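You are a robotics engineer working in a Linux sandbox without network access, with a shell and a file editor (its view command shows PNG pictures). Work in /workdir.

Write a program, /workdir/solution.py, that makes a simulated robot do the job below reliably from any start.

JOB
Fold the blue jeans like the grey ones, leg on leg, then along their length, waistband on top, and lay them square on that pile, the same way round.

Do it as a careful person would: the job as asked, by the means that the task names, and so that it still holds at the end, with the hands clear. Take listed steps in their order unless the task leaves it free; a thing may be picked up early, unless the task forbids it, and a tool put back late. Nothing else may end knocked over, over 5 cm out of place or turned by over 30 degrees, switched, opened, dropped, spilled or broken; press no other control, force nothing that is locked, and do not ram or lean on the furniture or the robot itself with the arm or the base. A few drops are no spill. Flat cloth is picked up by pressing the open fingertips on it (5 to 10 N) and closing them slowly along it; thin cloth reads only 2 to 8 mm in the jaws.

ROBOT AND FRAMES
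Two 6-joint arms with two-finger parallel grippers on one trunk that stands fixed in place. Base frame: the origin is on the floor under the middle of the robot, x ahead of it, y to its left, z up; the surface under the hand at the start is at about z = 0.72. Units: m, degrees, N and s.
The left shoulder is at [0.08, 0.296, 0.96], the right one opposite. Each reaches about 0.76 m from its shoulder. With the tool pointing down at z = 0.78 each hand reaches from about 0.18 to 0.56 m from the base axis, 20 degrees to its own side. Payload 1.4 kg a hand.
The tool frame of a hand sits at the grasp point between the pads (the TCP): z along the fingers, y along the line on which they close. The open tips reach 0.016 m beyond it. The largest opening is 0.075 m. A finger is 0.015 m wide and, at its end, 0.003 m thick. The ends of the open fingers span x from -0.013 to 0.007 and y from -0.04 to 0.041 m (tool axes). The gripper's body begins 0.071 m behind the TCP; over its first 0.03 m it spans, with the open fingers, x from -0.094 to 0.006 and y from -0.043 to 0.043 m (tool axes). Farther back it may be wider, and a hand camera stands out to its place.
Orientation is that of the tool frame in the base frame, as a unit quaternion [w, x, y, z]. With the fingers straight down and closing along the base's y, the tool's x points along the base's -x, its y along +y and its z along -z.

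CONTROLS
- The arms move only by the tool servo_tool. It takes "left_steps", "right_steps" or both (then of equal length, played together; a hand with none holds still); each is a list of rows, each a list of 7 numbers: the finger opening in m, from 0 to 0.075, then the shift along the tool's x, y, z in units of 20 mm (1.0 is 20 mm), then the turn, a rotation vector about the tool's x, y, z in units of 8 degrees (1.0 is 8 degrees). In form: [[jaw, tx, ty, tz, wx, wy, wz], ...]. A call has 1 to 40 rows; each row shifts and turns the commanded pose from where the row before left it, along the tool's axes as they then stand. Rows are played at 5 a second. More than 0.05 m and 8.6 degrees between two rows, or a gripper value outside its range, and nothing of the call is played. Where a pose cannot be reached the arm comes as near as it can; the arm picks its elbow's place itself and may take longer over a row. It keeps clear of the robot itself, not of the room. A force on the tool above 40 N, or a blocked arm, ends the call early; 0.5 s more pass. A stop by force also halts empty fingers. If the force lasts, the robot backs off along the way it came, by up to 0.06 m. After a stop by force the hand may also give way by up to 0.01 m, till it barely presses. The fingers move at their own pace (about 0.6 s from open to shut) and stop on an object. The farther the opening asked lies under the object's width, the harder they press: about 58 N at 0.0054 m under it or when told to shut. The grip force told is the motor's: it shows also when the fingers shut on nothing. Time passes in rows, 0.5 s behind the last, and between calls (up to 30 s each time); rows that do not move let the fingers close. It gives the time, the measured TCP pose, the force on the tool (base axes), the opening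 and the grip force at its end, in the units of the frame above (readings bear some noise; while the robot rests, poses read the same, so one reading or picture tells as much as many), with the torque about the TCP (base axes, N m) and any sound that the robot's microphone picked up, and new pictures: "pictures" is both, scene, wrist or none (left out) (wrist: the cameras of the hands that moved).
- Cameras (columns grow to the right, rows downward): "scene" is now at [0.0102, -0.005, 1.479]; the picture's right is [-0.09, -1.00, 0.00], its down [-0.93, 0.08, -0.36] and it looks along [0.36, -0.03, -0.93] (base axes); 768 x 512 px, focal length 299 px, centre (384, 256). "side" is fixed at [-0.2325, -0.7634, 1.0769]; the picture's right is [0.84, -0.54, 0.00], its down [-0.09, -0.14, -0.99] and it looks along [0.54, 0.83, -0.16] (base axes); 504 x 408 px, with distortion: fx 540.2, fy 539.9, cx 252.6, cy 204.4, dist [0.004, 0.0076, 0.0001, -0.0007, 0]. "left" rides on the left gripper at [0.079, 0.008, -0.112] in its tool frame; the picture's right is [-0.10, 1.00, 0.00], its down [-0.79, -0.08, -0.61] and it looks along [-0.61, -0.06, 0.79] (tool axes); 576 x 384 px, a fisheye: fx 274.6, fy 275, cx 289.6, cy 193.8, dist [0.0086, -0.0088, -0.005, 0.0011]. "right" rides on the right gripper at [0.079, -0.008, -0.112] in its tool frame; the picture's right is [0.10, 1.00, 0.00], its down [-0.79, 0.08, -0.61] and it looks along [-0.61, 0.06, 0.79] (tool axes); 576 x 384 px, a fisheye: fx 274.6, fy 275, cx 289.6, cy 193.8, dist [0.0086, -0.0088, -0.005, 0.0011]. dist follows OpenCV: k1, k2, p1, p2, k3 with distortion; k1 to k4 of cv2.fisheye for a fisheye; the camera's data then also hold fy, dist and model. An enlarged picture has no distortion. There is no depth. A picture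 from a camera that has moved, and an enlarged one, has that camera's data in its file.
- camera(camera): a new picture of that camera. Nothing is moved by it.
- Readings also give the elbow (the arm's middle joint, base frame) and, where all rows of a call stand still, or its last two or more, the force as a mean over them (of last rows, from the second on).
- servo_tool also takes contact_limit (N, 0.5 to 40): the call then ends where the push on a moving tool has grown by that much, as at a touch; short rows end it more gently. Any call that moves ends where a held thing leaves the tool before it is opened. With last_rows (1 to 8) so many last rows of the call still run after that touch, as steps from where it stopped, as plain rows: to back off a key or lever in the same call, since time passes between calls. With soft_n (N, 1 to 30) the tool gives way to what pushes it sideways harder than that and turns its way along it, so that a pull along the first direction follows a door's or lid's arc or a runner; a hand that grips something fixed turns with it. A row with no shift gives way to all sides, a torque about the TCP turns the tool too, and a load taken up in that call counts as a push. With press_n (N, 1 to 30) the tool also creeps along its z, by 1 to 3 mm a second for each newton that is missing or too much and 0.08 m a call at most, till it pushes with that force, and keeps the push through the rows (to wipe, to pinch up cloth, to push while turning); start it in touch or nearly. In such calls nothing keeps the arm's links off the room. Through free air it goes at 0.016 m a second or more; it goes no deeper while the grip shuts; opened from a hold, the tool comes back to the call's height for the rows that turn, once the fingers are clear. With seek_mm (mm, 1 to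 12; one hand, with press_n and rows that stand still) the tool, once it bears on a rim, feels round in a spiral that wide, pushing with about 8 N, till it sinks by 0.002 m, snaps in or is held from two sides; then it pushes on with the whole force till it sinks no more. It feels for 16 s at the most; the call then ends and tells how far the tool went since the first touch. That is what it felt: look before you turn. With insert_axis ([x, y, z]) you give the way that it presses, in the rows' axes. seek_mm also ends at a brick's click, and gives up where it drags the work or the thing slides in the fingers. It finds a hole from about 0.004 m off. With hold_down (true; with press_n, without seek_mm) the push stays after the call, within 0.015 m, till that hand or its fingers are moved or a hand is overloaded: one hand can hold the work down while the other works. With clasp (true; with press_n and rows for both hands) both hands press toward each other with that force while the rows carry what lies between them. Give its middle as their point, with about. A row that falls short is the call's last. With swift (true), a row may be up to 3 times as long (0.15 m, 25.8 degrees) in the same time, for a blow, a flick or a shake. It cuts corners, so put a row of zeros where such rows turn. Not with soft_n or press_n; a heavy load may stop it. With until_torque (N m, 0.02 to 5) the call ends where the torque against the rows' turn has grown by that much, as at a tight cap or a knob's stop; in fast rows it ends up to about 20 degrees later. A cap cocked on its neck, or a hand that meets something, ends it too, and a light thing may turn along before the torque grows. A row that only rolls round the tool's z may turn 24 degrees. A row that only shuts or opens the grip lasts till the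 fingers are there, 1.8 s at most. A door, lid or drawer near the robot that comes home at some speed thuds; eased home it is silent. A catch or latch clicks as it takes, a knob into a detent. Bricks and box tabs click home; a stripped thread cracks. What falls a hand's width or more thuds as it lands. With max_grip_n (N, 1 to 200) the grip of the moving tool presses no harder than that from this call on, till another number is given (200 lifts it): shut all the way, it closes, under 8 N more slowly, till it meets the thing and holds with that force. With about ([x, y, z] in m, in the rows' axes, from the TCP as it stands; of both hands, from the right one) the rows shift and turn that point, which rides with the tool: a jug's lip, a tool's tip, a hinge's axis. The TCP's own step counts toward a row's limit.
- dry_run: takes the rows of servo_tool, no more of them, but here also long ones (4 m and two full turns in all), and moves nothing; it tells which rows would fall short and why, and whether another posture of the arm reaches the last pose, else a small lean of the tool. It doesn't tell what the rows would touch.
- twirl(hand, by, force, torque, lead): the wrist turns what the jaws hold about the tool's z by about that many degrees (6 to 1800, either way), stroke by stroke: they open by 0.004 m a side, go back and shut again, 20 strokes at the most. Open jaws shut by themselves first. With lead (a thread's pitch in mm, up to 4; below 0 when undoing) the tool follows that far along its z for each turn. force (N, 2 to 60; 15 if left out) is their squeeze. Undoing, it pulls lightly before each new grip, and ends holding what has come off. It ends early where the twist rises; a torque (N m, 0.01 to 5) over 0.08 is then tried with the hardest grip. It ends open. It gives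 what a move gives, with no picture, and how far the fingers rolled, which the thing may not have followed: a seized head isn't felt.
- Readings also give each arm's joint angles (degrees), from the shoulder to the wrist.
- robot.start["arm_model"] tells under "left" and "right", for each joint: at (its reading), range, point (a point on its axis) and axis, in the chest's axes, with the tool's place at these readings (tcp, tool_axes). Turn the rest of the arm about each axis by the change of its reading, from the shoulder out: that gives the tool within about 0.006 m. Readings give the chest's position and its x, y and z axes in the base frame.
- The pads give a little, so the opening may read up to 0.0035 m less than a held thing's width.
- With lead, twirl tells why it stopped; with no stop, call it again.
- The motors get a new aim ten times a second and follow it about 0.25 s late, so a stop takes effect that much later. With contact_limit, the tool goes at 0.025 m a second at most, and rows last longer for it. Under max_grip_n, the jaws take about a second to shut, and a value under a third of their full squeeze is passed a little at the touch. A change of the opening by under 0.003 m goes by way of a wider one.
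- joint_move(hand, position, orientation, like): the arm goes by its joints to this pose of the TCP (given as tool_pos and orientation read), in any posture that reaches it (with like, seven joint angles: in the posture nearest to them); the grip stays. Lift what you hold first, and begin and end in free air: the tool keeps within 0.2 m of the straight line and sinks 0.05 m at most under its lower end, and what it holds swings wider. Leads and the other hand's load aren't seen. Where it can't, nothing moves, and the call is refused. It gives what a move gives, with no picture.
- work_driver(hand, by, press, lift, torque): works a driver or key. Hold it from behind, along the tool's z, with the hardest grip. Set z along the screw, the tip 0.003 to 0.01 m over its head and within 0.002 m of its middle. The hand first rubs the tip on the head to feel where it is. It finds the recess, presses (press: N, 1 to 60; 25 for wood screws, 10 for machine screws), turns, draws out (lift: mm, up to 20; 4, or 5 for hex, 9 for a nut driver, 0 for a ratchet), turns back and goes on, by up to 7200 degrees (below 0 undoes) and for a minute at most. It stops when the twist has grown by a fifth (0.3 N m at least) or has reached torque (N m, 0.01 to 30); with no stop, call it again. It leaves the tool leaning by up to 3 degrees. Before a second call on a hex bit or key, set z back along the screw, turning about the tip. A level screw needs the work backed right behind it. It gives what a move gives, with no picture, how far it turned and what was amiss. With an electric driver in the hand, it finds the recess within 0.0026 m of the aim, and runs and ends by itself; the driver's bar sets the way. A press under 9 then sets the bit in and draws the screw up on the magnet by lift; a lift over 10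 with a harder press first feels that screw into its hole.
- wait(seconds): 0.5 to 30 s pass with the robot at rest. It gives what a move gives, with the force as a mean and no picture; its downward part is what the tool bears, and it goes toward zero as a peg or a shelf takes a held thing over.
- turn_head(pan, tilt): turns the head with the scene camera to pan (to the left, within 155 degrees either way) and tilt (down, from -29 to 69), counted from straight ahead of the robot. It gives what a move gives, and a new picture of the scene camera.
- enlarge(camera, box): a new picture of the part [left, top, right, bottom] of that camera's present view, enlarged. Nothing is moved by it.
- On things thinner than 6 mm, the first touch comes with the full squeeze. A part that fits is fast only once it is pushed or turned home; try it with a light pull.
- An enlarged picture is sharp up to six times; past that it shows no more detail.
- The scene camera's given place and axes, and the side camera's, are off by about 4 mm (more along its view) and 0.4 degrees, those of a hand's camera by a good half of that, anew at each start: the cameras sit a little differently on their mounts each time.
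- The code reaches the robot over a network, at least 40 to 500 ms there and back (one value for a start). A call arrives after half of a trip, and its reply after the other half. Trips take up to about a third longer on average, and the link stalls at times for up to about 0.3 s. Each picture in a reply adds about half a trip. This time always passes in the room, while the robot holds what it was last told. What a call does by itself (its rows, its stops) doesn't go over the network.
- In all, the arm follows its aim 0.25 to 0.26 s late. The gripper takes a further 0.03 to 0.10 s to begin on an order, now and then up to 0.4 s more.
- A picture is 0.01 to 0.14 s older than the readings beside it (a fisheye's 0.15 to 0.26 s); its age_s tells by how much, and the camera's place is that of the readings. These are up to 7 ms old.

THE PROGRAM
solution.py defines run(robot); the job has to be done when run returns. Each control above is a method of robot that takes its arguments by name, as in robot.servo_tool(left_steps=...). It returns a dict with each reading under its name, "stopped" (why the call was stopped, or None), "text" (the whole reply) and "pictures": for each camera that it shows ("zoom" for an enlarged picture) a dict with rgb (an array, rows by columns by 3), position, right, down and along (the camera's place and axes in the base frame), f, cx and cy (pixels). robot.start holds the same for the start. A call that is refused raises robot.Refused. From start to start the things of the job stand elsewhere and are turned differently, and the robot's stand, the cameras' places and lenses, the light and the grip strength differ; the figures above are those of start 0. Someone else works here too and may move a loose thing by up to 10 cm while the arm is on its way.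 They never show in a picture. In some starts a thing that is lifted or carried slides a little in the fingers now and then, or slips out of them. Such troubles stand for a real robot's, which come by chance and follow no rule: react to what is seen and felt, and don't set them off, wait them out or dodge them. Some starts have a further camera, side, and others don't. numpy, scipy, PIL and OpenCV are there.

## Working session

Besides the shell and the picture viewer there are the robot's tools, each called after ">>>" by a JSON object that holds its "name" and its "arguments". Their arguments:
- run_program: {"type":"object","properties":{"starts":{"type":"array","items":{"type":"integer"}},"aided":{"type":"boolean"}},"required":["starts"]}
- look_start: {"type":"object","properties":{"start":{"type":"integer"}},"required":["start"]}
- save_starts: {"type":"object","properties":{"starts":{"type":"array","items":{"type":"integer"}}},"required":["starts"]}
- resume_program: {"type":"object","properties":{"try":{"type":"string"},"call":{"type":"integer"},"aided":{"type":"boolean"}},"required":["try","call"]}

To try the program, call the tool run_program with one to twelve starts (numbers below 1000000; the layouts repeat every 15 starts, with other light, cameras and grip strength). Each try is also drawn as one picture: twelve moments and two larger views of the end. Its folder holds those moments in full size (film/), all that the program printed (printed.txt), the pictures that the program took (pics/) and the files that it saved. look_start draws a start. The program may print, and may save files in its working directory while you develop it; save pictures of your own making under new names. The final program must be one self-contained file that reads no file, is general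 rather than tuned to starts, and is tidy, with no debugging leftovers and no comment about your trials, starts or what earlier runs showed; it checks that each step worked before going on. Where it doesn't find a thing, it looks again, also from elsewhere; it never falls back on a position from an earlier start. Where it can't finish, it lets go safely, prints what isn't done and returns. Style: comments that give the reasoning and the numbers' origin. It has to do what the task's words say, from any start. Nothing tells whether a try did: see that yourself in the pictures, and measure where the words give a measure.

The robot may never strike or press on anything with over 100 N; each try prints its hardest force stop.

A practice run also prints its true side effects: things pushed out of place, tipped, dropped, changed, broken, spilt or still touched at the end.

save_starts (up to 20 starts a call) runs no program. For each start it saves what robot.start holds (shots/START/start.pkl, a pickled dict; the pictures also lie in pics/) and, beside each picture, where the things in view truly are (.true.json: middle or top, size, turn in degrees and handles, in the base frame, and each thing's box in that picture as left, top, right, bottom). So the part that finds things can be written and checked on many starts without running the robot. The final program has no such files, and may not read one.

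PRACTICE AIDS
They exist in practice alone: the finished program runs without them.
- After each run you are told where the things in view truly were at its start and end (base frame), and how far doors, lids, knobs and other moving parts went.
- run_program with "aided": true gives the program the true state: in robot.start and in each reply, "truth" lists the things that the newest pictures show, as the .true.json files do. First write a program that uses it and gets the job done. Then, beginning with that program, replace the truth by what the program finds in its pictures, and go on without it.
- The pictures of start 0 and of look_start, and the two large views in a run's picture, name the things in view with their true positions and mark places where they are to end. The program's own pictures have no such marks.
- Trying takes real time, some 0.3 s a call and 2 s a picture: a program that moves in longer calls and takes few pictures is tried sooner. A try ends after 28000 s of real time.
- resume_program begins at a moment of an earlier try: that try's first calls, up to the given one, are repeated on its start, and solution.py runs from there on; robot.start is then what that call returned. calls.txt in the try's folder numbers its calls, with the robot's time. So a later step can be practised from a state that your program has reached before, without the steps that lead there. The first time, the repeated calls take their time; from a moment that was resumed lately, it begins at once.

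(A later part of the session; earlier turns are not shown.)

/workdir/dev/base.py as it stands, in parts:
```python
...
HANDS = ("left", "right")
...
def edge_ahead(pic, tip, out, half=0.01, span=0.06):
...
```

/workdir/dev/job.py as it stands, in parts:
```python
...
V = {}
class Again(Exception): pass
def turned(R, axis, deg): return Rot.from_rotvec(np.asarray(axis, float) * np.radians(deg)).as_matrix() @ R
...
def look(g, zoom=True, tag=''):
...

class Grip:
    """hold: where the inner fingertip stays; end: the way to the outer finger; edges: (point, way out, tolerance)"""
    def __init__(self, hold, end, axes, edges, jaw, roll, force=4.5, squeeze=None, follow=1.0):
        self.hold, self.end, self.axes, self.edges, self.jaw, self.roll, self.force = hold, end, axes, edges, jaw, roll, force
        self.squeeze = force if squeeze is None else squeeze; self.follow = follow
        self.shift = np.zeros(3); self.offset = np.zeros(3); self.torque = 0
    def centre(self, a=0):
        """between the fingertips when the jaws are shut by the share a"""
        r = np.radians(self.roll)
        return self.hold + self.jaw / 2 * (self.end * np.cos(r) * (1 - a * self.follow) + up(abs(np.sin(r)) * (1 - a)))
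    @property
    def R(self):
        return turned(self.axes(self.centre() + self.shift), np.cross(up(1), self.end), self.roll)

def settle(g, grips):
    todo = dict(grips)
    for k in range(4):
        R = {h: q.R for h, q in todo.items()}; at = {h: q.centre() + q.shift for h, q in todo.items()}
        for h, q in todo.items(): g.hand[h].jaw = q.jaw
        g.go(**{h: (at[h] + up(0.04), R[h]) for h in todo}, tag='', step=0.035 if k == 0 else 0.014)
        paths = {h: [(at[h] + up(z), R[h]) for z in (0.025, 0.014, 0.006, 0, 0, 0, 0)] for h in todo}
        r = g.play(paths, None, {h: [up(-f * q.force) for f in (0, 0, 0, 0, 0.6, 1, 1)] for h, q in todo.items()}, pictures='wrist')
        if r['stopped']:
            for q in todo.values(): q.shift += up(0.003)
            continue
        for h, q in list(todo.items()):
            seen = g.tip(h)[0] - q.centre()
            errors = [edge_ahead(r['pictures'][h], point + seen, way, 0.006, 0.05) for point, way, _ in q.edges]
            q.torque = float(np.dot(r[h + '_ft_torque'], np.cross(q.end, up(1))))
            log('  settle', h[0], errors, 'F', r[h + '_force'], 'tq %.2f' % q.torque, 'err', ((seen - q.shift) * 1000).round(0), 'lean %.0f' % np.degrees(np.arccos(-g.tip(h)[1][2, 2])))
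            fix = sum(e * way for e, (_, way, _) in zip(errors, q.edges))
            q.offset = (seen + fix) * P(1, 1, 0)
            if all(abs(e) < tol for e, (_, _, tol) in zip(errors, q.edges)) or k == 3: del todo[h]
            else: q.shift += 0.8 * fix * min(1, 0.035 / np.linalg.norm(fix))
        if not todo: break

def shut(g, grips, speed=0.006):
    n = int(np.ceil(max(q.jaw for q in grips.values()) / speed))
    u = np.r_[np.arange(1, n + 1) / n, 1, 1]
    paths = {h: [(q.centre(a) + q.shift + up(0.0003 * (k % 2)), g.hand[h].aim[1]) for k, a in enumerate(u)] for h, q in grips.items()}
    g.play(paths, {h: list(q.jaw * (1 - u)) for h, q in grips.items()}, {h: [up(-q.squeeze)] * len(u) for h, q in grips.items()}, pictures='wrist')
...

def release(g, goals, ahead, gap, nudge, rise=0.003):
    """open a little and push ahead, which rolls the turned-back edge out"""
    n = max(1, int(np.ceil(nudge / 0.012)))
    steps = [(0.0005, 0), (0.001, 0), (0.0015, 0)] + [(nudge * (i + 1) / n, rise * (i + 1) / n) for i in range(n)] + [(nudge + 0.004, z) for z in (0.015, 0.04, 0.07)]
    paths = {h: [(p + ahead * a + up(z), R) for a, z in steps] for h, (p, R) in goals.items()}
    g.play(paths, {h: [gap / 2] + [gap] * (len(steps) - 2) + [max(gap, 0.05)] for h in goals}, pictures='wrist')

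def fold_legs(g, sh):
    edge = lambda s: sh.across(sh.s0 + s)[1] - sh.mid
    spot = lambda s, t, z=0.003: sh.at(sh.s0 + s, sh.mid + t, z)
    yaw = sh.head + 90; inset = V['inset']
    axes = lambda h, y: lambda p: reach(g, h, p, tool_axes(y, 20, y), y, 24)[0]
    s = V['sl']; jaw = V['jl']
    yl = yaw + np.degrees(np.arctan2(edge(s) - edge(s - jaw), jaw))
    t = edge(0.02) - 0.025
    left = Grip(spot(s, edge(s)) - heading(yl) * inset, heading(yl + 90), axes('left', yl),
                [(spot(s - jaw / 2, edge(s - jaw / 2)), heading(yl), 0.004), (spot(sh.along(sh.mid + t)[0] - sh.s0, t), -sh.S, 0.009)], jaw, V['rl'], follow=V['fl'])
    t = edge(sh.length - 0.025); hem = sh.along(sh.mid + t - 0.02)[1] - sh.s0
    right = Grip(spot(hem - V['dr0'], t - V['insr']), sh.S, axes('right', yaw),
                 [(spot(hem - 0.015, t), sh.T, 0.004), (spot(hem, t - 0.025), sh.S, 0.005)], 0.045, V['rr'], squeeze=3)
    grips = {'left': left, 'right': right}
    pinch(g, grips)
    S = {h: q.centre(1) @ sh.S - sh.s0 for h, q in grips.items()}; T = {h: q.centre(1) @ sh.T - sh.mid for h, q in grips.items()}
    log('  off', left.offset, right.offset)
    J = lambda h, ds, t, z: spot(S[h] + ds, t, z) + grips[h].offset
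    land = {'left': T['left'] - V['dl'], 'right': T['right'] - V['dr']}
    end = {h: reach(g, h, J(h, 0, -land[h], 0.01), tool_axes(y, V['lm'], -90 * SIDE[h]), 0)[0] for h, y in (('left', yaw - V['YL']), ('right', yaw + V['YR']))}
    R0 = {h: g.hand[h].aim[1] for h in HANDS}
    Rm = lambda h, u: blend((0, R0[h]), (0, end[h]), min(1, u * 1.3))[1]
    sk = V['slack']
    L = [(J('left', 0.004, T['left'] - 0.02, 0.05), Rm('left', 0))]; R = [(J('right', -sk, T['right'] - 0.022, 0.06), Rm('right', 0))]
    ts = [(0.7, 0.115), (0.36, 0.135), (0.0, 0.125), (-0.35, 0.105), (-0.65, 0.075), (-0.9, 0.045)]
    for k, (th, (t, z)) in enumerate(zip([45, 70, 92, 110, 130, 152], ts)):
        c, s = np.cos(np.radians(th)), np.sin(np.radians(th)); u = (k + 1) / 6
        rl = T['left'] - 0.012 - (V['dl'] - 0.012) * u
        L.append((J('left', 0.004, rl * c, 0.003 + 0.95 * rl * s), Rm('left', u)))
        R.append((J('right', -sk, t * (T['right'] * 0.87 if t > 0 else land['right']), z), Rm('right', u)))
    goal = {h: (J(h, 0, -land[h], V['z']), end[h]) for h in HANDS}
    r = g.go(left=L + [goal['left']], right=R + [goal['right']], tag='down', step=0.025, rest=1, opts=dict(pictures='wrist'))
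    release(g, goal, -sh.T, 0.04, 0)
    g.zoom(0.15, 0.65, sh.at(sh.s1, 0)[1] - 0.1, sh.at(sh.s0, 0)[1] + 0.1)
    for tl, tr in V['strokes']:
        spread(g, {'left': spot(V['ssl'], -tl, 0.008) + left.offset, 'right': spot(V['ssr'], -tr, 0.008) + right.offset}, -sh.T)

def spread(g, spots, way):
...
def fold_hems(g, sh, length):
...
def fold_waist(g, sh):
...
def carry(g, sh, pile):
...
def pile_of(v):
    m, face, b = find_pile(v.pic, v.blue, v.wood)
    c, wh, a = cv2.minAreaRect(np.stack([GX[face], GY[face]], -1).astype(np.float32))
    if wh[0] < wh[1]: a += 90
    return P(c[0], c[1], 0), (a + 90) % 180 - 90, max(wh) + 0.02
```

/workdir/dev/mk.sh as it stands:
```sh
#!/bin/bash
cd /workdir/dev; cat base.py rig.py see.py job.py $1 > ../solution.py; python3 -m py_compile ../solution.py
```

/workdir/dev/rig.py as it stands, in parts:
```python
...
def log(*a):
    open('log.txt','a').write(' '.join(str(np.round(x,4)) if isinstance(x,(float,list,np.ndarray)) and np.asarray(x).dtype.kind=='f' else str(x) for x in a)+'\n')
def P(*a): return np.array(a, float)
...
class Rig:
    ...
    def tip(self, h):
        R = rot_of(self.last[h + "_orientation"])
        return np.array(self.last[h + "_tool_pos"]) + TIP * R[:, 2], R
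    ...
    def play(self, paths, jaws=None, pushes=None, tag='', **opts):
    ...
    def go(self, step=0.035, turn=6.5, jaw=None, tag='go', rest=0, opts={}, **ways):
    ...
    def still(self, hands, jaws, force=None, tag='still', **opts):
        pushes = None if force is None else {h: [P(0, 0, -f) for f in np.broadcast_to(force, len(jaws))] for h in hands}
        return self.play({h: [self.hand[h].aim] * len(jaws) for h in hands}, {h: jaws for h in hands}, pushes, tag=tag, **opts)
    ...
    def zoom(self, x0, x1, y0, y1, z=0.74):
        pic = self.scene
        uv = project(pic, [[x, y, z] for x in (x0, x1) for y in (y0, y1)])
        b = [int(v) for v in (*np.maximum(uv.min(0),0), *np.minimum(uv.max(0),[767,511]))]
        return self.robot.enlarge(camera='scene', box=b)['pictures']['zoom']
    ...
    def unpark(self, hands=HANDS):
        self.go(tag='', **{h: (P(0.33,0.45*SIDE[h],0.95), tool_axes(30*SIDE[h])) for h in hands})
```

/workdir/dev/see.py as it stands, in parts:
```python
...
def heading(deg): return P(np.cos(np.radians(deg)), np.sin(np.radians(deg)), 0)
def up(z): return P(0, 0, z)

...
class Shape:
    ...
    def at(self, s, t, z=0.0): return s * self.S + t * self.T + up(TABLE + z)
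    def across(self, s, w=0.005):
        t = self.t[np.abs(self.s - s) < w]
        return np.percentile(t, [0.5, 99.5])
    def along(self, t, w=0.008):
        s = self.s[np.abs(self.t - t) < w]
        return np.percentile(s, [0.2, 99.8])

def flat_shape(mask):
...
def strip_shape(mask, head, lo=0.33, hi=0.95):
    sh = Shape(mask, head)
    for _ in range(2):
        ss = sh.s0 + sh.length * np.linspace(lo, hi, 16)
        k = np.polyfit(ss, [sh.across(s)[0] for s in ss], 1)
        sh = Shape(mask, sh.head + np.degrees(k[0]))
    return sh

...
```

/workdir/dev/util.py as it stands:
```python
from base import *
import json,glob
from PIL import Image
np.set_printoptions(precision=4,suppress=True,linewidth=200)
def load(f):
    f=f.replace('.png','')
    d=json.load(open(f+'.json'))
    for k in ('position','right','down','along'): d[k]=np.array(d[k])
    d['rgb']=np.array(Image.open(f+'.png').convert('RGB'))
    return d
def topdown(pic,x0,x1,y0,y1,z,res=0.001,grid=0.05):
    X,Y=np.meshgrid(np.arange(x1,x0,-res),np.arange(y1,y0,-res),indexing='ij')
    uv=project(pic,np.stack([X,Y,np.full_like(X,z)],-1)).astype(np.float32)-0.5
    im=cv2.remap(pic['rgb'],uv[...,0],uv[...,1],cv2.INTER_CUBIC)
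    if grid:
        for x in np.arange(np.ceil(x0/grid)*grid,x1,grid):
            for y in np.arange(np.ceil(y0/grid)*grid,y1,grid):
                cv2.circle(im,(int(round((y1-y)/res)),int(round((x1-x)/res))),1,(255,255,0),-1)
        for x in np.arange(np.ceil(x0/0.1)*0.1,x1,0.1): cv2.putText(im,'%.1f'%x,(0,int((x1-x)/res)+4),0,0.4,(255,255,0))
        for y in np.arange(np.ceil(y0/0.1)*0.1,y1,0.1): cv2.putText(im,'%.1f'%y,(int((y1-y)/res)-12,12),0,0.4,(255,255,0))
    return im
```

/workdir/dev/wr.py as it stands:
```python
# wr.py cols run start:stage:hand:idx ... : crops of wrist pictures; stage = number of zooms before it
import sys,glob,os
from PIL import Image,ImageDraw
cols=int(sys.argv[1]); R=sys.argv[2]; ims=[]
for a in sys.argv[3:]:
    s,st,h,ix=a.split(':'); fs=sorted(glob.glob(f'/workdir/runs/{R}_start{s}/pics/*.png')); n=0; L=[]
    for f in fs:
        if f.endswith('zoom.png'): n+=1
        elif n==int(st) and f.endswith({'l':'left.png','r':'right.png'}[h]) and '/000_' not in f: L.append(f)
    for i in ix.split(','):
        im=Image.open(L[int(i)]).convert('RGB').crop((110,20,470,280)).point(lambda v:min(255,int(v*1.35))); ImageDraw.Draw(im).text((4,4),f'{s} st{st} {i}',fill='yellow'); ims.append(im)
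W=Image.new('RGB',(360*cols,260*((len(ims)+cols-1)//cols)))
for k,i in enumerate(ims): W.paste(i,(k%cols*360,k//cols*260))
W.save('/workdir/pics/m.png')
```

View /workdir/pics/m.png

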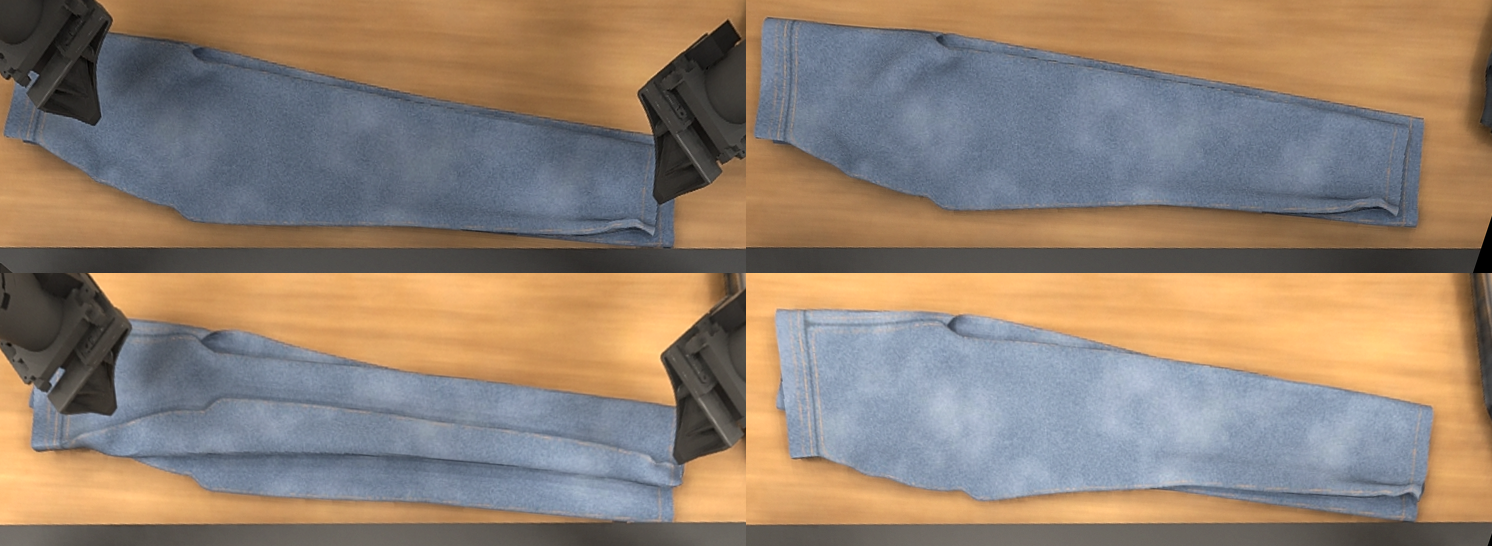

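```bash
cd /workdir/dev; cp job.py job_023.py; python3 - <<'E'
s=open('job.py').read()
a=s.index('class Grip:'); b=s.index('def release(')
s=s[:a]+'''class Grip:
    """hold: where the inner fingertip starts; end: the way to the outer finger; edges: (point, way out, tolerance).
    With a roll it is a scoop (the inner finger stays), without one a pleat (both fingers move)."""
    def __init__(self, hold, end, axes, edges, jaw, roll=0, force=4.5, squeeze=None, least=0.002):
        self.hold, self.end, self.axes, self.edges, self.jaw, self.roll, self.force = hold, end, axes, edges, jaw, roll, force
        self.squeeze = force if squeeze is None else squeeze; self.least = least
        self.shift = np.zeros(3); self.offset = np.zeros(3); self.trim = 0.0
    def centre(self, a=0):
        """between the fingertips when the jaws are shut by the share a"""
        r = np.radians(self.roll); left = 1 - a if self.roll else 1
        return self.hold + self.jaw / 2 * left * (self.end * np.cos(r) + up(np.sin(r)))
    @property
    def R(self):
        return turned(self.axes(self.centre() + self.shift), np.cross(up(1), self.end), self.roll + self.trim)

def settle(g, grips):
    todo = dict(grips)
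    for k in range(4):
        R = {h: q.R for h, q in todo.items()}; at = {h: q.centre() + q.shift for h, q in todo.items()}
        for h, q in todo.items(): g.hand[h].jaw = q.jaw
        g.go(**{h: (at[h] + up(0.04), R[h]) for h in todo}, tag='', step=0.035 if k == 0 else 0.014)
        paths = {h: [(at[h] + up(z), R[h]) for z in (0.025, 0.014, 0.006, 0, 0, 0, 0)] for h in todo}
        r = g.play(paths, None, {h: [up(-f * q.force) for f in (0, 0, 0, 0, 0.6, 1, 1)] for h, q in todo.items()}, pictures='wrist')
        if r['stopped']:
            for q in todo.values(): q.shift += up(0.003)
            continue
        for h, q in list(todo.items()):
            seen = g.tip(h)[0] - q.centre()
            errors = [edge_ahead(r['pictures'][h], point + seen, way, 0.006, 0.05) for point, way, _ in q.edges]
            torque = float(np.dot(r[h + '_ft_torque'], np.cross(q.end, up(1))))
            trim = 12 * max(0, 0.1 - torque) if q.roll else -V['K'] * torque
            log('  settle', h[0], errors, 'F', r[h + '_force'], 'tq %.2f trim %.1f' % (torque, q.trim), 'err', ((seen - q.shift) * 1000).round(0), 'lean %.0f' % np.degrees(np.arccos(-g.tip(h)[1][2, 2])))
            q.trim = np.clip(q.trim + trim, -7, 7)
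            fix = sum(e * way for e, (_, way, _) in zip(errors, q.edges))
            q.offset = (seen + fix) * P(1, 1, 0)
            if all(abs(e) < tol for e, (_, _, tol) in zip(errors, q.edges)) and (k or abs(trim) < 1.5) or k == 3:
                del todo[h]; q.last = turned(R[h], np.cross(up(1), q.end), trim / 2)
            else: q.shift += 0.8 * fix * min(1, 0.035 / (np.linalg.norm(fix) + 1e-6))
        if not todo: break

def shut(g, grips, speed=0.006):
    n = int(np.ceil(max(q.jaw for q in grips.values()) / speed))
    u = np.r_[np.arange(1, n + 1) / n, 1, 1]
    paths = {h: [(q.centre(a) + q.shift + up(0.0003 * (k % 2)), q.last) for k, a in enumerate(u)] for h, q in grips.items()}
    g.play(paths, {h: list(q.jaw * (1 - u)) for h, q in grips.items()}, {h: [up(-q.squeeze)] * len(u) for h, q in grips.items()}, pictures='wrist')
    for h, q in grips.items(): q.held = paths[h][-1][0]

def pinch(g, grips):
    g.unpark(list(grips))
    todo = dict(grips)
    for attempt in range(4):
        settle(g, todo); shut(g, todo)
        w = [g.last[h + '_gripper_width'] for h in todo]; F = [g.last[h + '_force'][2] for h in todo]
        for h in todo: g.hand[h].jaw = 0
        g.go(**{h: (q.held + up(0.02), q.last) for h, q in todo.items()}, step=0.008, rest=1, tag='')
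        log('  w', list(todo), w, F, [g.last[h + '_gripper_width'] for h in todo], [g.last[h + '_grip_force'] for h in todo])
        todo = {h: q for h, q in todo.items() if g.last[h + '_gripper_width'] < q.least}
        if not todo: return
        log('  MISS', list(todo))
        g.still(list(todo), [0.02, 0.04], tag='')
        for h, q in todo.items():
            q.force += 1
            if not q.roll: q.squeeze += 1
    raise Again('no grip')

def let_go(g):
    g.still(HANDS, [0.05] * 4, tag='')
    g.go(**{h: (P(*g.hand[h].aim[0][:2], max(g.hand[h].aim[0][2], 0.86)), g.hand[h].aim[1]) for h in HANDS}, tag='')

'''+s[b:]
a=s.index("    s = V['sl']; jaw = V['jl']"); b=s.index("    grips = {'left': left, 'right': right}")
s=s[:a]+'''    s = V['sl']; jaw = V['jl']
    yl = yaw + np.degrees(np.arctan2(edge(s + 0.02) - edge(s - 0.02), 0.04))
    t = edge(0.02) - 0.025
    left = Grip(spot(s, edge(s)) - heading(yl) * inset - heading(yl + 90) * jaw / 2, heading(yl + 90), axes('left', yl),
                [(spot(s, edge(s)), heading(yl), 0.004), (spot(sh.along(sh.mid + t)[0] - sh.s0, t), -sh.S, 0.009)], jaw, force=5)
    t = edge(sh.length - 0.025); hem = sh.along(sh.mid + t - 0.02)[1] - sh.s0
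    edges = [(spot(hem - 0.025, t), sh.T, 0.004), (spot(hem, t - 0.025), sh.S, 0.005)]
    if V['rr']: right = Grip(spot(hem - V['dr0'], t - V['insr']), sh.S, axes('right', yaw), edges, 0.045, V['rr'], squeeze=3, least=0.0012)
    else: right = Grip(spot(hem - 0.038 - jaw / 2, t - V['insr']), sh.S, axes('right', yaw), edges, jaw, force=5)
'''+s[b:]
s=s.replace("sk = V['slack']","sk = V['slack'] + (0 if V['rr'] else 0.012)")
s=s.replace("""    g.zoom(0.15, 0.65, sh.at(sh.s1, 0)[1] - 0.1, sh.at(sh.s0, 0)[1] + 0.1)
    for tl, tr in V['strokes']:
        spread(g, {'left': spot(V['ssl'], -tl, 0.008) + left.offset, 'right': spot(V['ssr'], -tr, 0.008) + right.offset}, -sh.T)""","""    for sl, tl, sr, tr in V['strokes']:
        spread(g, {'left': spot(sl, -tl, 0.008) + left.offset, 'right': spot(sr, -tr, 0.008) + right.offset}, -sh.T)""")
open('job.py','w').write(s)
E
cat > exp18.py <<'E'
KEY={299.4:0,389.9:1,339.0:3,286.1:4,315.2:5,391.1:6,321.4:7,393.7:8,315.8:9,352.1:10,369.4:11,383.8:12,311.7:13,368.5:14}
def run(robot):
    import warnings; warnings.simplefilter('ignore')
    g=Rig(robot)
    k=KEY.get(round(robot.start['pictures']['scene']['f'],1),2)
    V.update(K=12,sl=0.085,jl=0.055,inset=0.010,insr=0.010,dr0=0.028,rr=6,slack=0.01,dl=0.04,dr=0.035,z=0.012,YL=45,YR=45,lm=20,
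             strokes=[(0.26,0.05,0.54,0.10),(0.26,0.095,0.58,0.125)],sroll=12,sforce=3,
             dh=0.035,zh=0.012,oh=0.03,nh=0.03,rh=12,sq=2.5,dw=0.035,rw=13,over=0.02,tw=0,gw=1,ow=0.04,nw=0.02,tc=0.005,dc=0.055,rc=20)
    V.update({0:{},1:dict(rr=0),2:dict(rc=25),3:dict(rr=0,rc=15),4:dict(dw=0.045),5:dict(rw=17),7:dict(rr=0,dw=0.045,rw=17),8:dict(rr=0),9:dict(rc=25,dc=0.045),11:dict(insr=0.013),13:dict(dc=0.045),14:dict(insr=0.013,rc=15)}.get(k,{}))
    robot.turn_head(pan=-5,tilt=60)
    v=look(g,False,'flat'); sh=flat_shape(v.blue); pile=pile_of(v); log('pile',*pile)
    try:
        log('legs'); fold_legs(g,sh)
        v=look(g,tag='legs'); sh=strip_shape(v.blue,sh.head)
        log('hems',round(sh.length,3),round(sh.area,4),round(sh.head,1),[np.ptp(sh.across(sh.s0+s)) for s in (0.03,0.1,0.2,0.3,0.45,0.68)]); fold_hems(g,sh,0.54)
        v=look(g,tag='hems'); sh=strip_shape(v.blue,sh.head,0.42)
        log('waist',round(sh.length,3),round(sh.area,4),round(sh.head,1)); fold_waist(g,sh)
        v=look(g,tag='waist'); sh=strip_shape(v.blue,sh.head,0.15,0.85)
        log('carry',round(sh.length,3),round(sh.area,4),round(np.ptp(sh.t),3),round(sh.head,1)); carry(g,sh,pile)
    except Again as e: log('GAVE UP',e); let_go(g)
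    look(g,tag='end')
E
./mk.sh exp18.py; rm -f log.txt; python3 fake.py 0 1 3; tail -30 log.txt | cut -c1-150
```

```text
start 0 time 136 calls 53
start 1 time 142 calls 55
start 3 time 139 calls 53
   !! ik miss right [0.5159 0.3556 0.8717] 0.0287 [ 52.  81.  42. -28.  89.  59.]
   !! ik miss right [0.5173 0.3773 0.8709] 0.0443 [ 55.  84.  42. -36.  98.  62.]
   !! ik miss right [0.5187 0.3991 0.8701] 0.063 [ 56.  83.  42. -36.  99.  62.]
   !! ik miss right [0.5201 0.4208 0.8692] 0.0819 [ 57.  83.  42. -36. 100.  63.]
   !! ik miss right [0.5213 0.4398 0.8574] 0.0997 [ 58.  84.  42. -36. 100.  63.]
   !! ik miss right [0.5225 0.4588 0.8456] 0.1177 [ 58.  85.  42. -36. 101.  65.]
   !! ik miss right [0.5237 0.4778 0.8338] 0.136 [ 59.  85.  42. -36. 101.  66.]
   !! ik miss right [0.5246 0.4914 0.8196] 0.15 [ 59.  86.  42. -36. 101.  66.]
   !! ik miss right [0.5255 0.5049 0.8054] 0.1642 [ 60.  87.  42. -36. 102.  67.]
   !! ik miss right [0.5263 0.5185 0.7912] 0.1786 [ 60.  88.  42. -36. 102.  68.]
   !! ik miss right [0.527  0.5294 0.7726] 0.1916 [ 60.  89.  42. -36. 102.  69.]
   !! ik miss right [0.5277 0.5402 0.7539] 0.205 [ 61.  90.  42. -36. 102.  69.]
   !! ik miss right [0.5284 0.5511 0.7353] 0.2187 [ 61.  91.  42. -36. 102.  70.]
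hems   t=61.9 R [0.423 0.366 0.774] err [-105. -185.   39.] [ 47. -25.  -8.] F [-0.1  0.5  0.3] w 0.005 
   !! ik miss right [0.529  0.5611 0.7363] 0.2272 [ 61.  91.  42. -36. 102.  70.]
   !! ik miss right [0.5297 0.5711 0.7373] 0.2358 [ 62.  90.  42. -36. 102.  70.]
   !! ik miss right [0.5303 0.581  0.7383] 0.2444 [ 62.  90.  42. -36. 102.  71.]
waist 0.721 0.2194 -94.0
  settle l [0.001] F [-0.3  0.5 -0.3] tq 0.03 trim 0.0 err [ -7.  -4. -25.] lean 14
  w ['left'] [0.005] [-0.3] [0.005] [50]
  drag 0.0
waist  t=89.2 L [0.497 0.145 0.754] err [ -0.  -2. -12.] [ 1. -0.  1.] F [-0.3  0.5 -0.3] w 0.005 
  land edge 0.001
down   t=90.5 L [0.492 0.146 0.731] err [ -5.   1. -15.] [1. 1. 1.] F [-0.3  0.5 -0.3] w 0.005 
carry 0.724 0.2194 0.425 -95.2
  settle r [0.001] F [-0.1  0.5  0.3] tq -0.02 trim 0.0 err [-14. -11. -40.] lean 47
  w ['right'] [0.005] [0.3] [0.005] [50]
lift   t=116.3 R [0.507 0.336 1.007] err [-14. -16.  32.] [ 41. -28.  -3.] F [-0.1  0.5  0.3] w 0.005 
over   t=126.3 R [ 0.313 -0.525  0.953] err [-1. -1. -3.] [ 1. -0. -7.] F [-0.1  0.5  0.3] w 0.005 
laid   t=130.8 R [ 0.454 -0.523  0.779] err [-3.  1. -7.] [1. 1. 0.] F [-0.1  0.5  0.3] w 0.005 
```

>>> {"name": "run_program", "arguments": {"starts": [0,1,2,3,4,5,7,8,9,11,13,14], "aided": true}}

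```text
start 0: the program ran to its end; ended at 141 s after 55 calls; force stops 0; side effects: none; picture: runs/024_start0/film.png
truly, at the start (base frame, m): blue jeans middle [0.417, 0.023, 0.724]
truly, at the end (base frame, m): blue jeans middle [0.34, -0.529, 0.787]; folded grey jeans middle [0.358, -0.507, 0.76], turned -88.0 degrees; folded grey jeans middle [0.366, -0.505, 0.733], turned -91.0 degrees; gold baseball topper middle [0.191, -0.952, 0.763], turned 45.0 degrees

start 1: the program ran to its end; ended at 173 s after 64 calls; force stops 0; side effects: none; picture: runs/024_start1/film.png
truly, at the start (base frame, m): blue jeans middle [0.417, 0.023, 0.724]
truly, at the end (base frame, m): blue jeans middle [0.337, -0.508, 0.8]; folded grey jeans middle [0.35, -0.503, 0.76], turned -76.0 degrees; folded grey jeans middle [0.357, -0.5, 0.733], turned -79.0 degrees; gold baseball topper middle [0.191, -0.952, 0.763], turned 45.0 degrees

start 2: the program ran to its end; ended at 161 s after 62 calls; force stops 0; side effects: none; picture: runs/024_start2/film.png
truly, at the start (base frame, m): blue jeans middle [0.452, -0.154, 0.724]
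truly, at the end (base frame, m): blue jeans middle [0.394, -0.703, 0.788]; folded grey jeans middle [0.398, -0.686, 0.76], turned -96.0 degrees; folded grey jeans middle [0.406, -0.686, 0.733], turned -98.0 degrees

start 3: the program ran to its end; ended at 154 s after 61 calls; force stops 0; side effects: none; picture: runs/024_start3/film.png
truly, at the start (base frame, m): blue jeans middle [0.487, 0.023, 0.724]
truly, at the end (base frame, m): blue jeans middle [0.404, -0.547, 0.791]; folded grey jeans middle [0.408, -0.523, 0.76], turned -92.0 degrees; folded grey jeans middle [0.416, -0.522, 0.733], turned -95.0 degrees

start 4: the program ran to its end; ended at 141 s after 57 calls; force stops 0; side effects: none; picture: runs/024_start4/film.png
truly, at the start (base frame, m): blue jeans middle [0.452, 0.129, 0.724]; folded grey jeans middle [0.423, -0.393, 0.76], turned -100.0 degrees; folded grey jeans middle [0.432, -0.394, 0.733], turned -102.0 degrees
truly, at the end (base frame, m): blue jeans middle [0.416, -0.401, 0.788]; gold baseball topper middle [0.226, -0.846, 0.763], turned 45.0 degrees; gold acorn nut middle [0.322, -0.842, 0.74], turned 45.0 degrees; folded grey jeans middle [0.424, -0.394, 0.76], turned -100.0 degrees

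start 5: the program ran to its end; ended at 144 s after 59 calls; force stops 0; side effects: none; picture: runs/024_start5/film.png
truly, at the start (base frame, m): blue jeans middle [0.417, -0.048, 0.724]
truly, at the end (base frame, m): blue jeans middle [0.359, -0.553, 0.785]; folded grey jeans middle [0.376, -0.574, 0.76], turned -112.0 degrees; folded grey jeans middle [0.383, -0.576, 0.733], turned -115.0 degrees

start 7: the program ran to its end; ended at 167 s after 59 calls; force stops 0; side effects: none; picture: runs/024_start7/film.png
truly, at the start (base frame, m): blue jeans middle [0.417, -0.048, 0.724]
truly, at the end (base frame, m): blue jeans middle [0.361, -0.607, 0.792]; folded grey jeans middle [0.364, -0.58, 0.76], turned -100.0 degrees; folded grey jeans middle [0.372, -0.581, 0.733], turned -103.0 degrees

start 8: the program ran to its end; ended at 166 s after 59 calls; force stops 0; side effects: none; picture: runs/024_start8/film.png
truly, at the start (base frame, m): blue jeans middle [0.523, 0.059, 0.724]; folded grey jeans middle [0.506, -0.446, 0.76], turned -105.0 degrees
truly, at the end (base frame, m): blue jeans middle [0.475, -0.452, 0.785]; gold baseball topper middle [0.297, -0.917, 0.763], turned 45.0 degrees

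start 9: the program ran to its end; ended at 175 s after 68 calls; force stops 0; side effects: none; picture: runs/024_start9/film.png
truly, at the start (base frame, m): blue jeans middle [0.452, -0.012, 0.724]
truly, at the end (base frame, m): blue jeans middle [0.41, -0.585, 0.791]; folded grey jeans middle [0.381, -0.554, 0.76], turned -91.0 degrees; folded grey jeans middle [0.389, -0.553, 0.733], turned -94.0 degrees

start 11: the program ran to its end; ended at 110 s after 57 calls; force stops 2, the hardest at 40 N; side effects: none; picture: runs/024_start11/film.png
truly, at the start (base frame, m): blue jeans middle [0.487, 0.023, 0.724]
truly, at the end (base frame, m): blue jeans middle [0.392, 0.034, 0.728]

start 13: the program ran to its end; ended at 163 s after 59 calls; force stops 0; side effects: none; picture: runs/024_start13/film.png
truly, at the start (base frame, m): blue jeans middle [0.417, 0.023, 0.724]; folded grey jeans middle [0.382, -0.49, 0.76], turned -81.0 degrees; folded grey jeans middle [0.39, -0.488, 0.733], turned -83.0 degrees
truly, at the end (base frame, m): blue jeans middle [0.364, -0.345, 0.765]; folded grey jeans middle [0.382, -0.49, 0.76], turned -81.0 degrees; folded grey jeans middle [0.39, -0.488, 0.733], turned -83.0 degrees

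start 14: the program ran to its end; ended at 179 s after 60 calls; force stops 0; side effects: none; picture: runs/024_start14/film.png
truly, at the start (base frame, m): blue jeans middle [0.452, -0.083, 0.724]
truly, at the end (base frame, m): blue jeans middle [0.401, -0.651, 0.788]; folded grey jeans middle [0.394, -0.619, 0.76], turned -93.0 degrees; folded grey jeans middle [0.402, -0.618, 0.733], turned -95.0 degrees
```

```bash
cd /workdir/dev; python3 seq.py 024 0.003 0
```

```text
['024_start0', '024_start1', '024_start2', '024_start3', '024_start4', '024_start5', '024_start7', '024_start8', '024_start9', '024_start11', '024_start13', '024_start14']
```

View /workdir/pics/m.png

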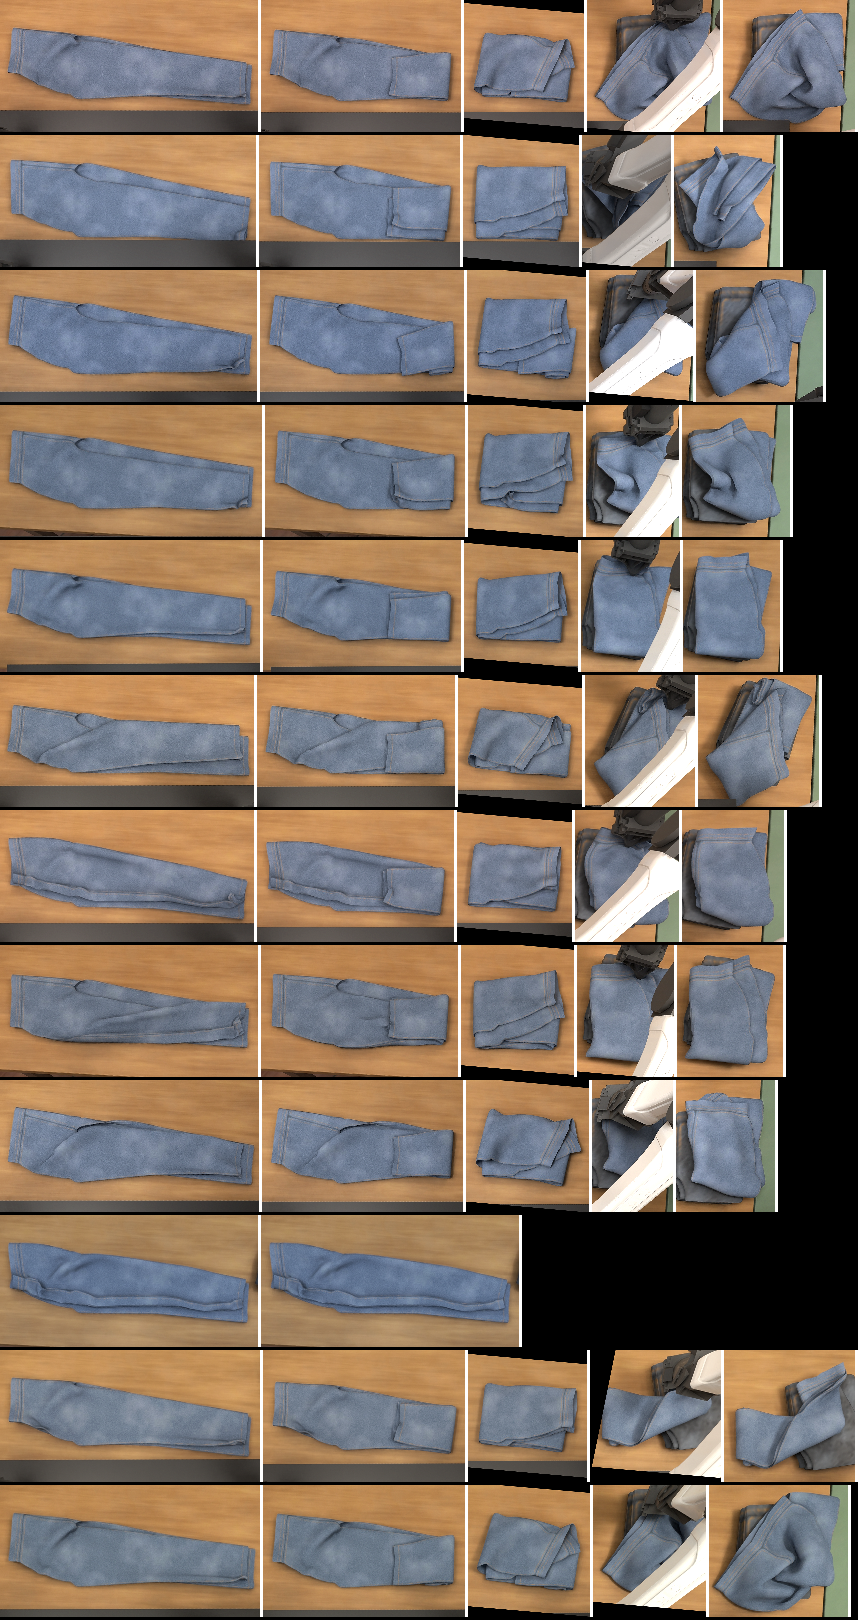

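```bash
cd /workdir/dev; for s in 0 1 2 3 4 5 7 8 9 11 13 14; do echo "== $s"; awk '/^waist 0/{f=1} f' ../runs/024_start$s/log.txt | grep -vE "^TRUE|^over|^laid|^lift|^down|^waist  " | cut -c1-140; done
```

```text
== 0
waist 0.536 0.0869 -89.5
  settle l [-0.005] F [-0.1  1.2  5.1] tq 0.10 trim 0.0 err [-3.  1. -4.] lean 13
  w ['left'] [0.0034] [5.1] [0.0031] [18.8]
  drag 0.0
  land edge 0.027
carry 0.29 0.0515 0.193 -93.8
  settle r [-0.013] F [ 1.3 -2.4  8.9] tq 0.26 trim 0.0 err [-6. -3. -4.] lean 19
  settle r [-0.0015] F [ 2.1 -2.   9.1] tq 0.27 trim 0.0 err [-9. -3. -4.] lean 19
  w ['right'] [0.0145] [14.8] [0.0132] [43.8]
== 1
waist 0.538 0.1024 -90.8
  settle l [-0.0045] F [0.9 0.5 6.2] tq 0.09 trim 0.0 err [-2. -2. -4.] lean 13
  w ['left'] [0.0048] [3.2] [0.0021] [51.1]
  drag 0.0
  land edge 0.008
carry 0.277 0.0588 0.224 -91.0
  settle r [-0.0225] F [ 1.  -0.8  8.7] tq 0.24 trim 0.0 err [-9. -2. -3.] lean 19
  settle r [-0.003] F [ 0.9 -1.5  9.5] tq 0.27 trim 0.0 err [-8. -4. -3.] lean 19
  w ['right'] [0.0114] [15.3] [0.0108] [46.1]
== 2
waist 0.55 0.1002 -90.0
  settle l [-0.008] F [-0.8  1.3  7.6] tq 0.17 trim 0.0 err [-3. -0. -3.] lean 17
  settle l [-0.0025] F [0.7 1.  6.9] tq 0.18 trim 0.0 err [-2.  1. -3.] lean 17
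  w ['left'] [0.0049] [9.7] [0.0049] [58.5]
  drag 0.12
drag   t=99.9 L [0.389 0.278 0.741] err [-8. -7. -2.] [-2.  1. -0.] F [ 3.5 -1.7 -2.8] w 0.0049 
  land edge 0.050
carry 0.285 0.0606 0.242 -98.4
  settle r [-0.0115] F [ 0.4 -0.7  5.7] tq 0.16 trim 0.0 err [-7.  0. -4.] lean 20
  settle r [-0.0035] F [ 1.  -0.9  7.4] tq 0.16 trim 0.0 err [-5. -1. -4.] lean 20
  w ['right'] [0.0174] [12.6] [0.0175] [43.7]
== 3
waist 0.534 0.0994 -90.7
  settle l [-0.009] F [1.7 1.8 6.7] tq 0.15 trim 0.0 err [-2.  1. -6.] lean 13
  settle l [0.0005] F [3.2 2.  7.1] tq 0.14 trim 0.0 err [-0. -0. -6.] lean 13
  w ['left'] [0.006] [4.1] [0.0057] [12.]
  drag 0.0
  land edge 0.035
carry 0.273 0.0593 0.249 -96.9
  settle r [-0.024] F [ 0.5 -1.1  8.6] tq 0.25 trim 0.0 err [-7. -1. -3.] lean 14
  settle r [0.006] F [ 0.  -2.2  7.8] tq 0.17 trim 0.0 err [-4. -2. -3.] lean 14
  settle r [-0.0125] F [0.5 0.9 7.9] tq 0.28 trim 0.0 err [-6. -4. -3.] lean 14
  settle r [0.0205] F [ 0.5 -0.4  7.3] tq 0.18 trim 0.0 err [-4. -1. -3.] lean 15
  w ['right'] [0.0121] [10.9] [0.0121] [58.]
== 4
waist 0.532 0.0858 -90.3
  settle l [-0.0075] F [-1.1 -1.   7.1] tq 0.13 trim 0.0 err [-1. -1. -3.] lean 13
  settle l [-0.0045] F [-3.8 -0.7  6.8] tq 0.13 trim 0.0 err [-1. -0. -3.] lean 13
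  w ['left'] [0.0049] [5.2] [0.0048] [60.3]
  drag 0.0
  land edge 0.011
carry 0.27 0.0508 0.21 -92.3
  settle r [-0.0065] F [ 0.1 -1.3  7.9] tq 0.25 trim 0.0 err [-4. -1. -4.] lean 20
  settle r [-0.001] F [ 0.6 -1.2  8.9] tq 0.29 trim 0.0 err [-2. -1. -4.] lean 20
  w ['right'] [0.0138] [10.2] [0.0134] [60.1]
== 5
waist 0.53 0.0864 -90.0
  settle l [0.0005] F [-1.2  0.4  5.2] tq 0.08 trim 0.0 err [-3.  1. -6.] lean 17
  w ['left'] [0.0077] [7.9] [0.0031] [48.]
  drag 0.0
  land edge 0.050
carry 0.299 0.0518 0.185 -95.9
  settle r [0.001] F [ 1.7 -1.7  8.3] tq 0.21 trim 0.0 err [-6. -1. -3.] lean 19
  w ['right'] [0.0133] [18.5] [0.0126] [50.7]
== 7
waist 0.531 0.0881 -92.5
  settle l [0.0075] F [0.  0.6 7. ] tq 0.10 trim 0.0 err [-4. -1. -3.] lean 17
  settle l [0.0005] F [ 0.6 -0.5  6. ] tq 0.20 trim 0.0 err [-5.  1. -3.] lean 17
  w ['left'] [0.0081] [11.7] [0.0059] [9.3]
  drag 0.0
  land edge 0.008
carry 0.268 0.0502 0.195 -93.3
  settle r [-0.011] F [ 0.8 -0.7  7.4] tq 0.22 trim 0.0 err [-5. -1. -2.] lean 20
  settle r [-0.0025] F [ 1.6 -0.8  9.3] tq 0.25 trim 0.0 err [-5. -1. -2.] lean 19
  w ['right'] [0.0148] [17.4] [0.0134] [39.1]
== 8
waist 0.526 0.0941 -87.8
  settle l [0.002] F [-0.2  0.9  5.7] tq 0.07 trim 0.0 err [-2. -0. -6.] lean 13
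  w ['left'] [0.0068] [1.3] [0.0047] [54.1]
  drag 0.0
  land edge 0.034
carry 0.271 0.0561 0.238 -91.3
  settle r [-0.0135] F [ 1.9 -1.7  8.4] tq 0.24 trim 0.0 err [-3. -0. -3.] lean 19
  settle r [-0.0025] F [-0.7 -1.3  8.9] tq 0.25 trim 0.0 err [-3. -1. -3.] lean 20
  w ['right'] [0.0104] [10.5] [0.01] [50.3]
== 9
waist 0.541 0.0927 -86.7
  settle l [-0.0195] F [0.3 1.3 7.3] tq 0.12 trim 0.0 err [-3. -1. -3.] lean 13
  settle l [-0.0025] F [-0.2  1.4  7. ] tq 0.14 trim 0.0 err [-3. -0. -3.] lean 13
  w ['left'] [0.0067] [8.3] [0.0027] [52.8]
  drag 0.0
  land edge 0.038
carry 0.3 0.053 0.204 -97.2
  settle r [-0.011] F [ 1.8 -0.7  7.5] tq 0.27 trim 0.0 err [-6. -1. -3.] lean 24
  settle r [-0.003] F [ 1.1 -0.7  9.4] tq 0.25 trim 0.0 err [-7. -2. -3.] lean 24
  w ['right'] [0.0121] [16.] [0.0111] [48.5]
== 11
== 13
waist 0.541 0.0835 -92.1
  settle l [-0.022] F [-0.7  1.2  7.4] tq 0.16 trim 0.0 err [-2.  0. -2.] lean 13
  settle l [-0.003] F [-1.2  0.5  7.5] tq 0.16 trim 0.0 err [-1. -1. -2.] lean 13
  w ['left'] [0.0071] [4.1] [0.0022] [51.6]
  drag 0.0
  land edge 0.009
carry 0.258 0.0461 0.192 -95.2
  settle r [0.031] F [ 0.1 -0.2  9.4] tq 0.23 trim 0.0 err [-5. -1. -3.] lean 19
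  settle r [-0.0015] F [-0.5  1.2  7.6] tq 0.20 trim 0.0 err [-6. -4. -4.] lean 19
  w ['right'] [0.0108] [17.8] [0.0102] [42.9]
== 14
waist 0.541 0.0928 -88.6
  settle l [-0.022] F [-0.3  0.5  7.9] tq 0.16 trim 0.0 err [-3.  0. -3.] lean 13
  settle l [-0.0035] F [-1.1  1.5  7.4] tq 0.13 trim 0.0 err [-3.  1. -3.] lean 13
  w ['left'] [0.0072] [10.9] [0.0025] [53.7]
  drag 0.06
drag   t=109.3 L [0.41  0.298 0.742] err [-3. -9. -1.] [-3.  1. -0.] F [ 1.  -1.7 -3.1] w 0.0025 
  land edge 0.050
carry 0.293 0.0549 0.204 -97.9
  settle r [-0.0055] F [-0.5 -1.3  7.8] tq 0.09 trim 0.0 err [-6. -1. -4.] lean 14
  settle r [-0.002] F [ 0.7 -1.3  7.1] tq 0.14 trim 0.1 err [-7. -2. -3.] lean 15
  w ['right'] [0.0165] [14.1] [0.0164] [51.7]
```

```bash
cd /workdir/dev; python3 grid.py 024 2 4 0.0009 0.14 0.19 0.745
```

```text
(no output)
```

View /workdir/pics/m.png

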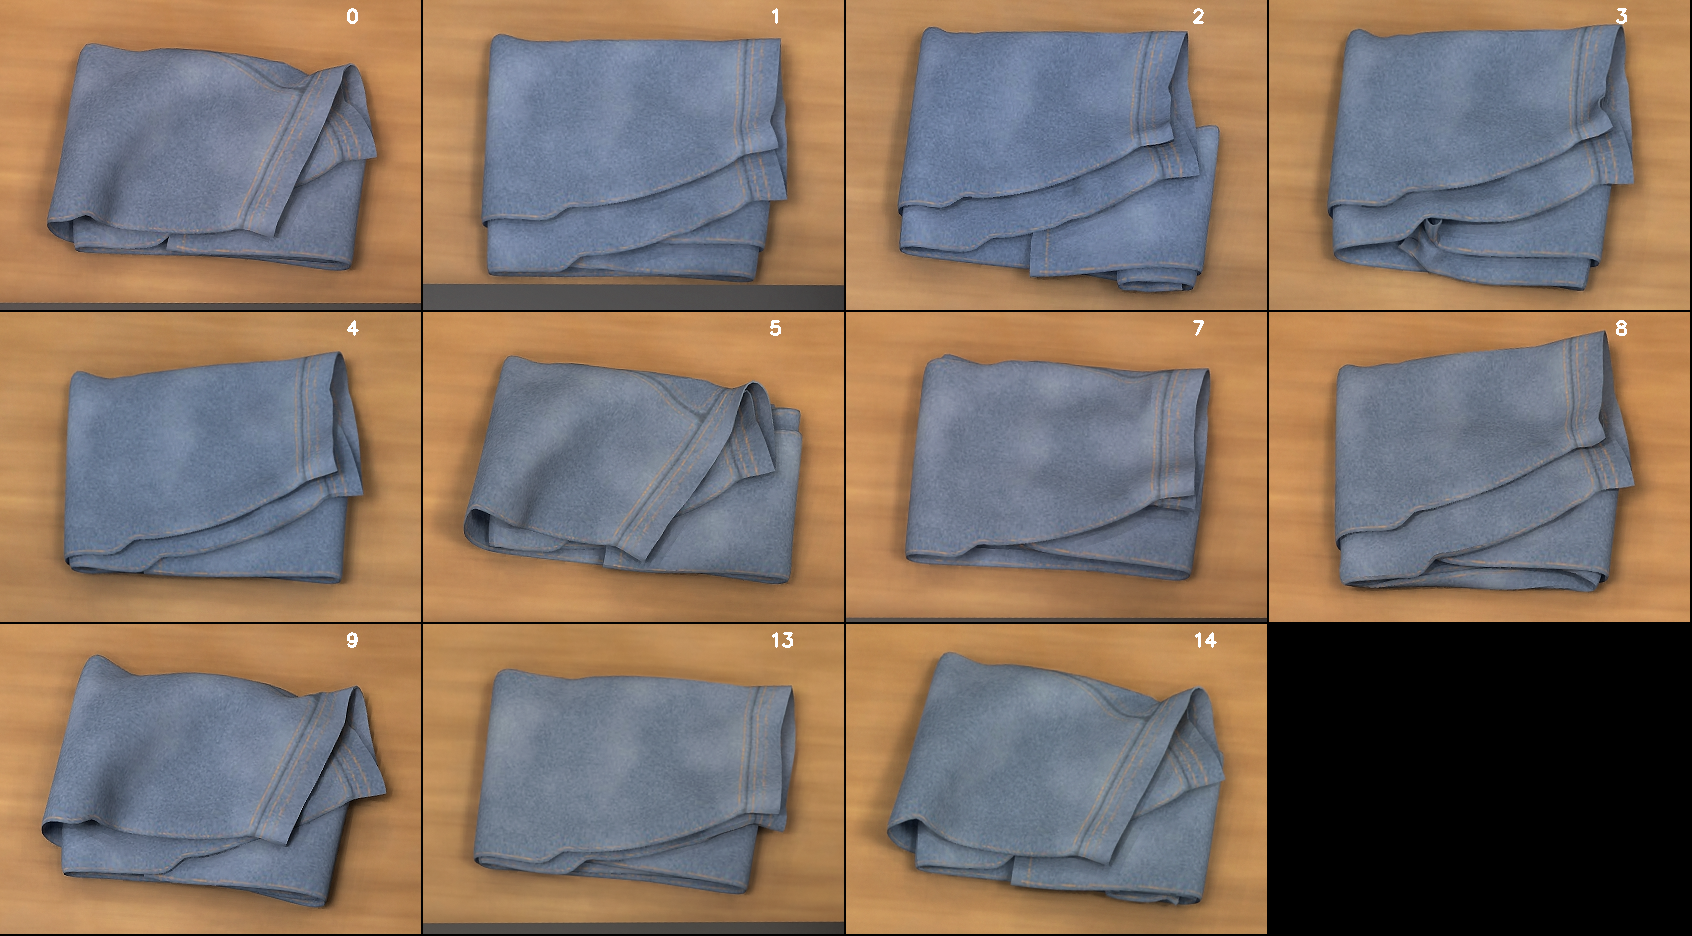

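```bash
cd /workdir/dev; python3 wr.py 4 024 0:2:l:0,1,2,3 9:2:l:1,2,3,4 14:2:l:1,2,3,4 4:2:l:1,2,3,4 7:2:l:1,2,3,4
```

```text
(no output)
```

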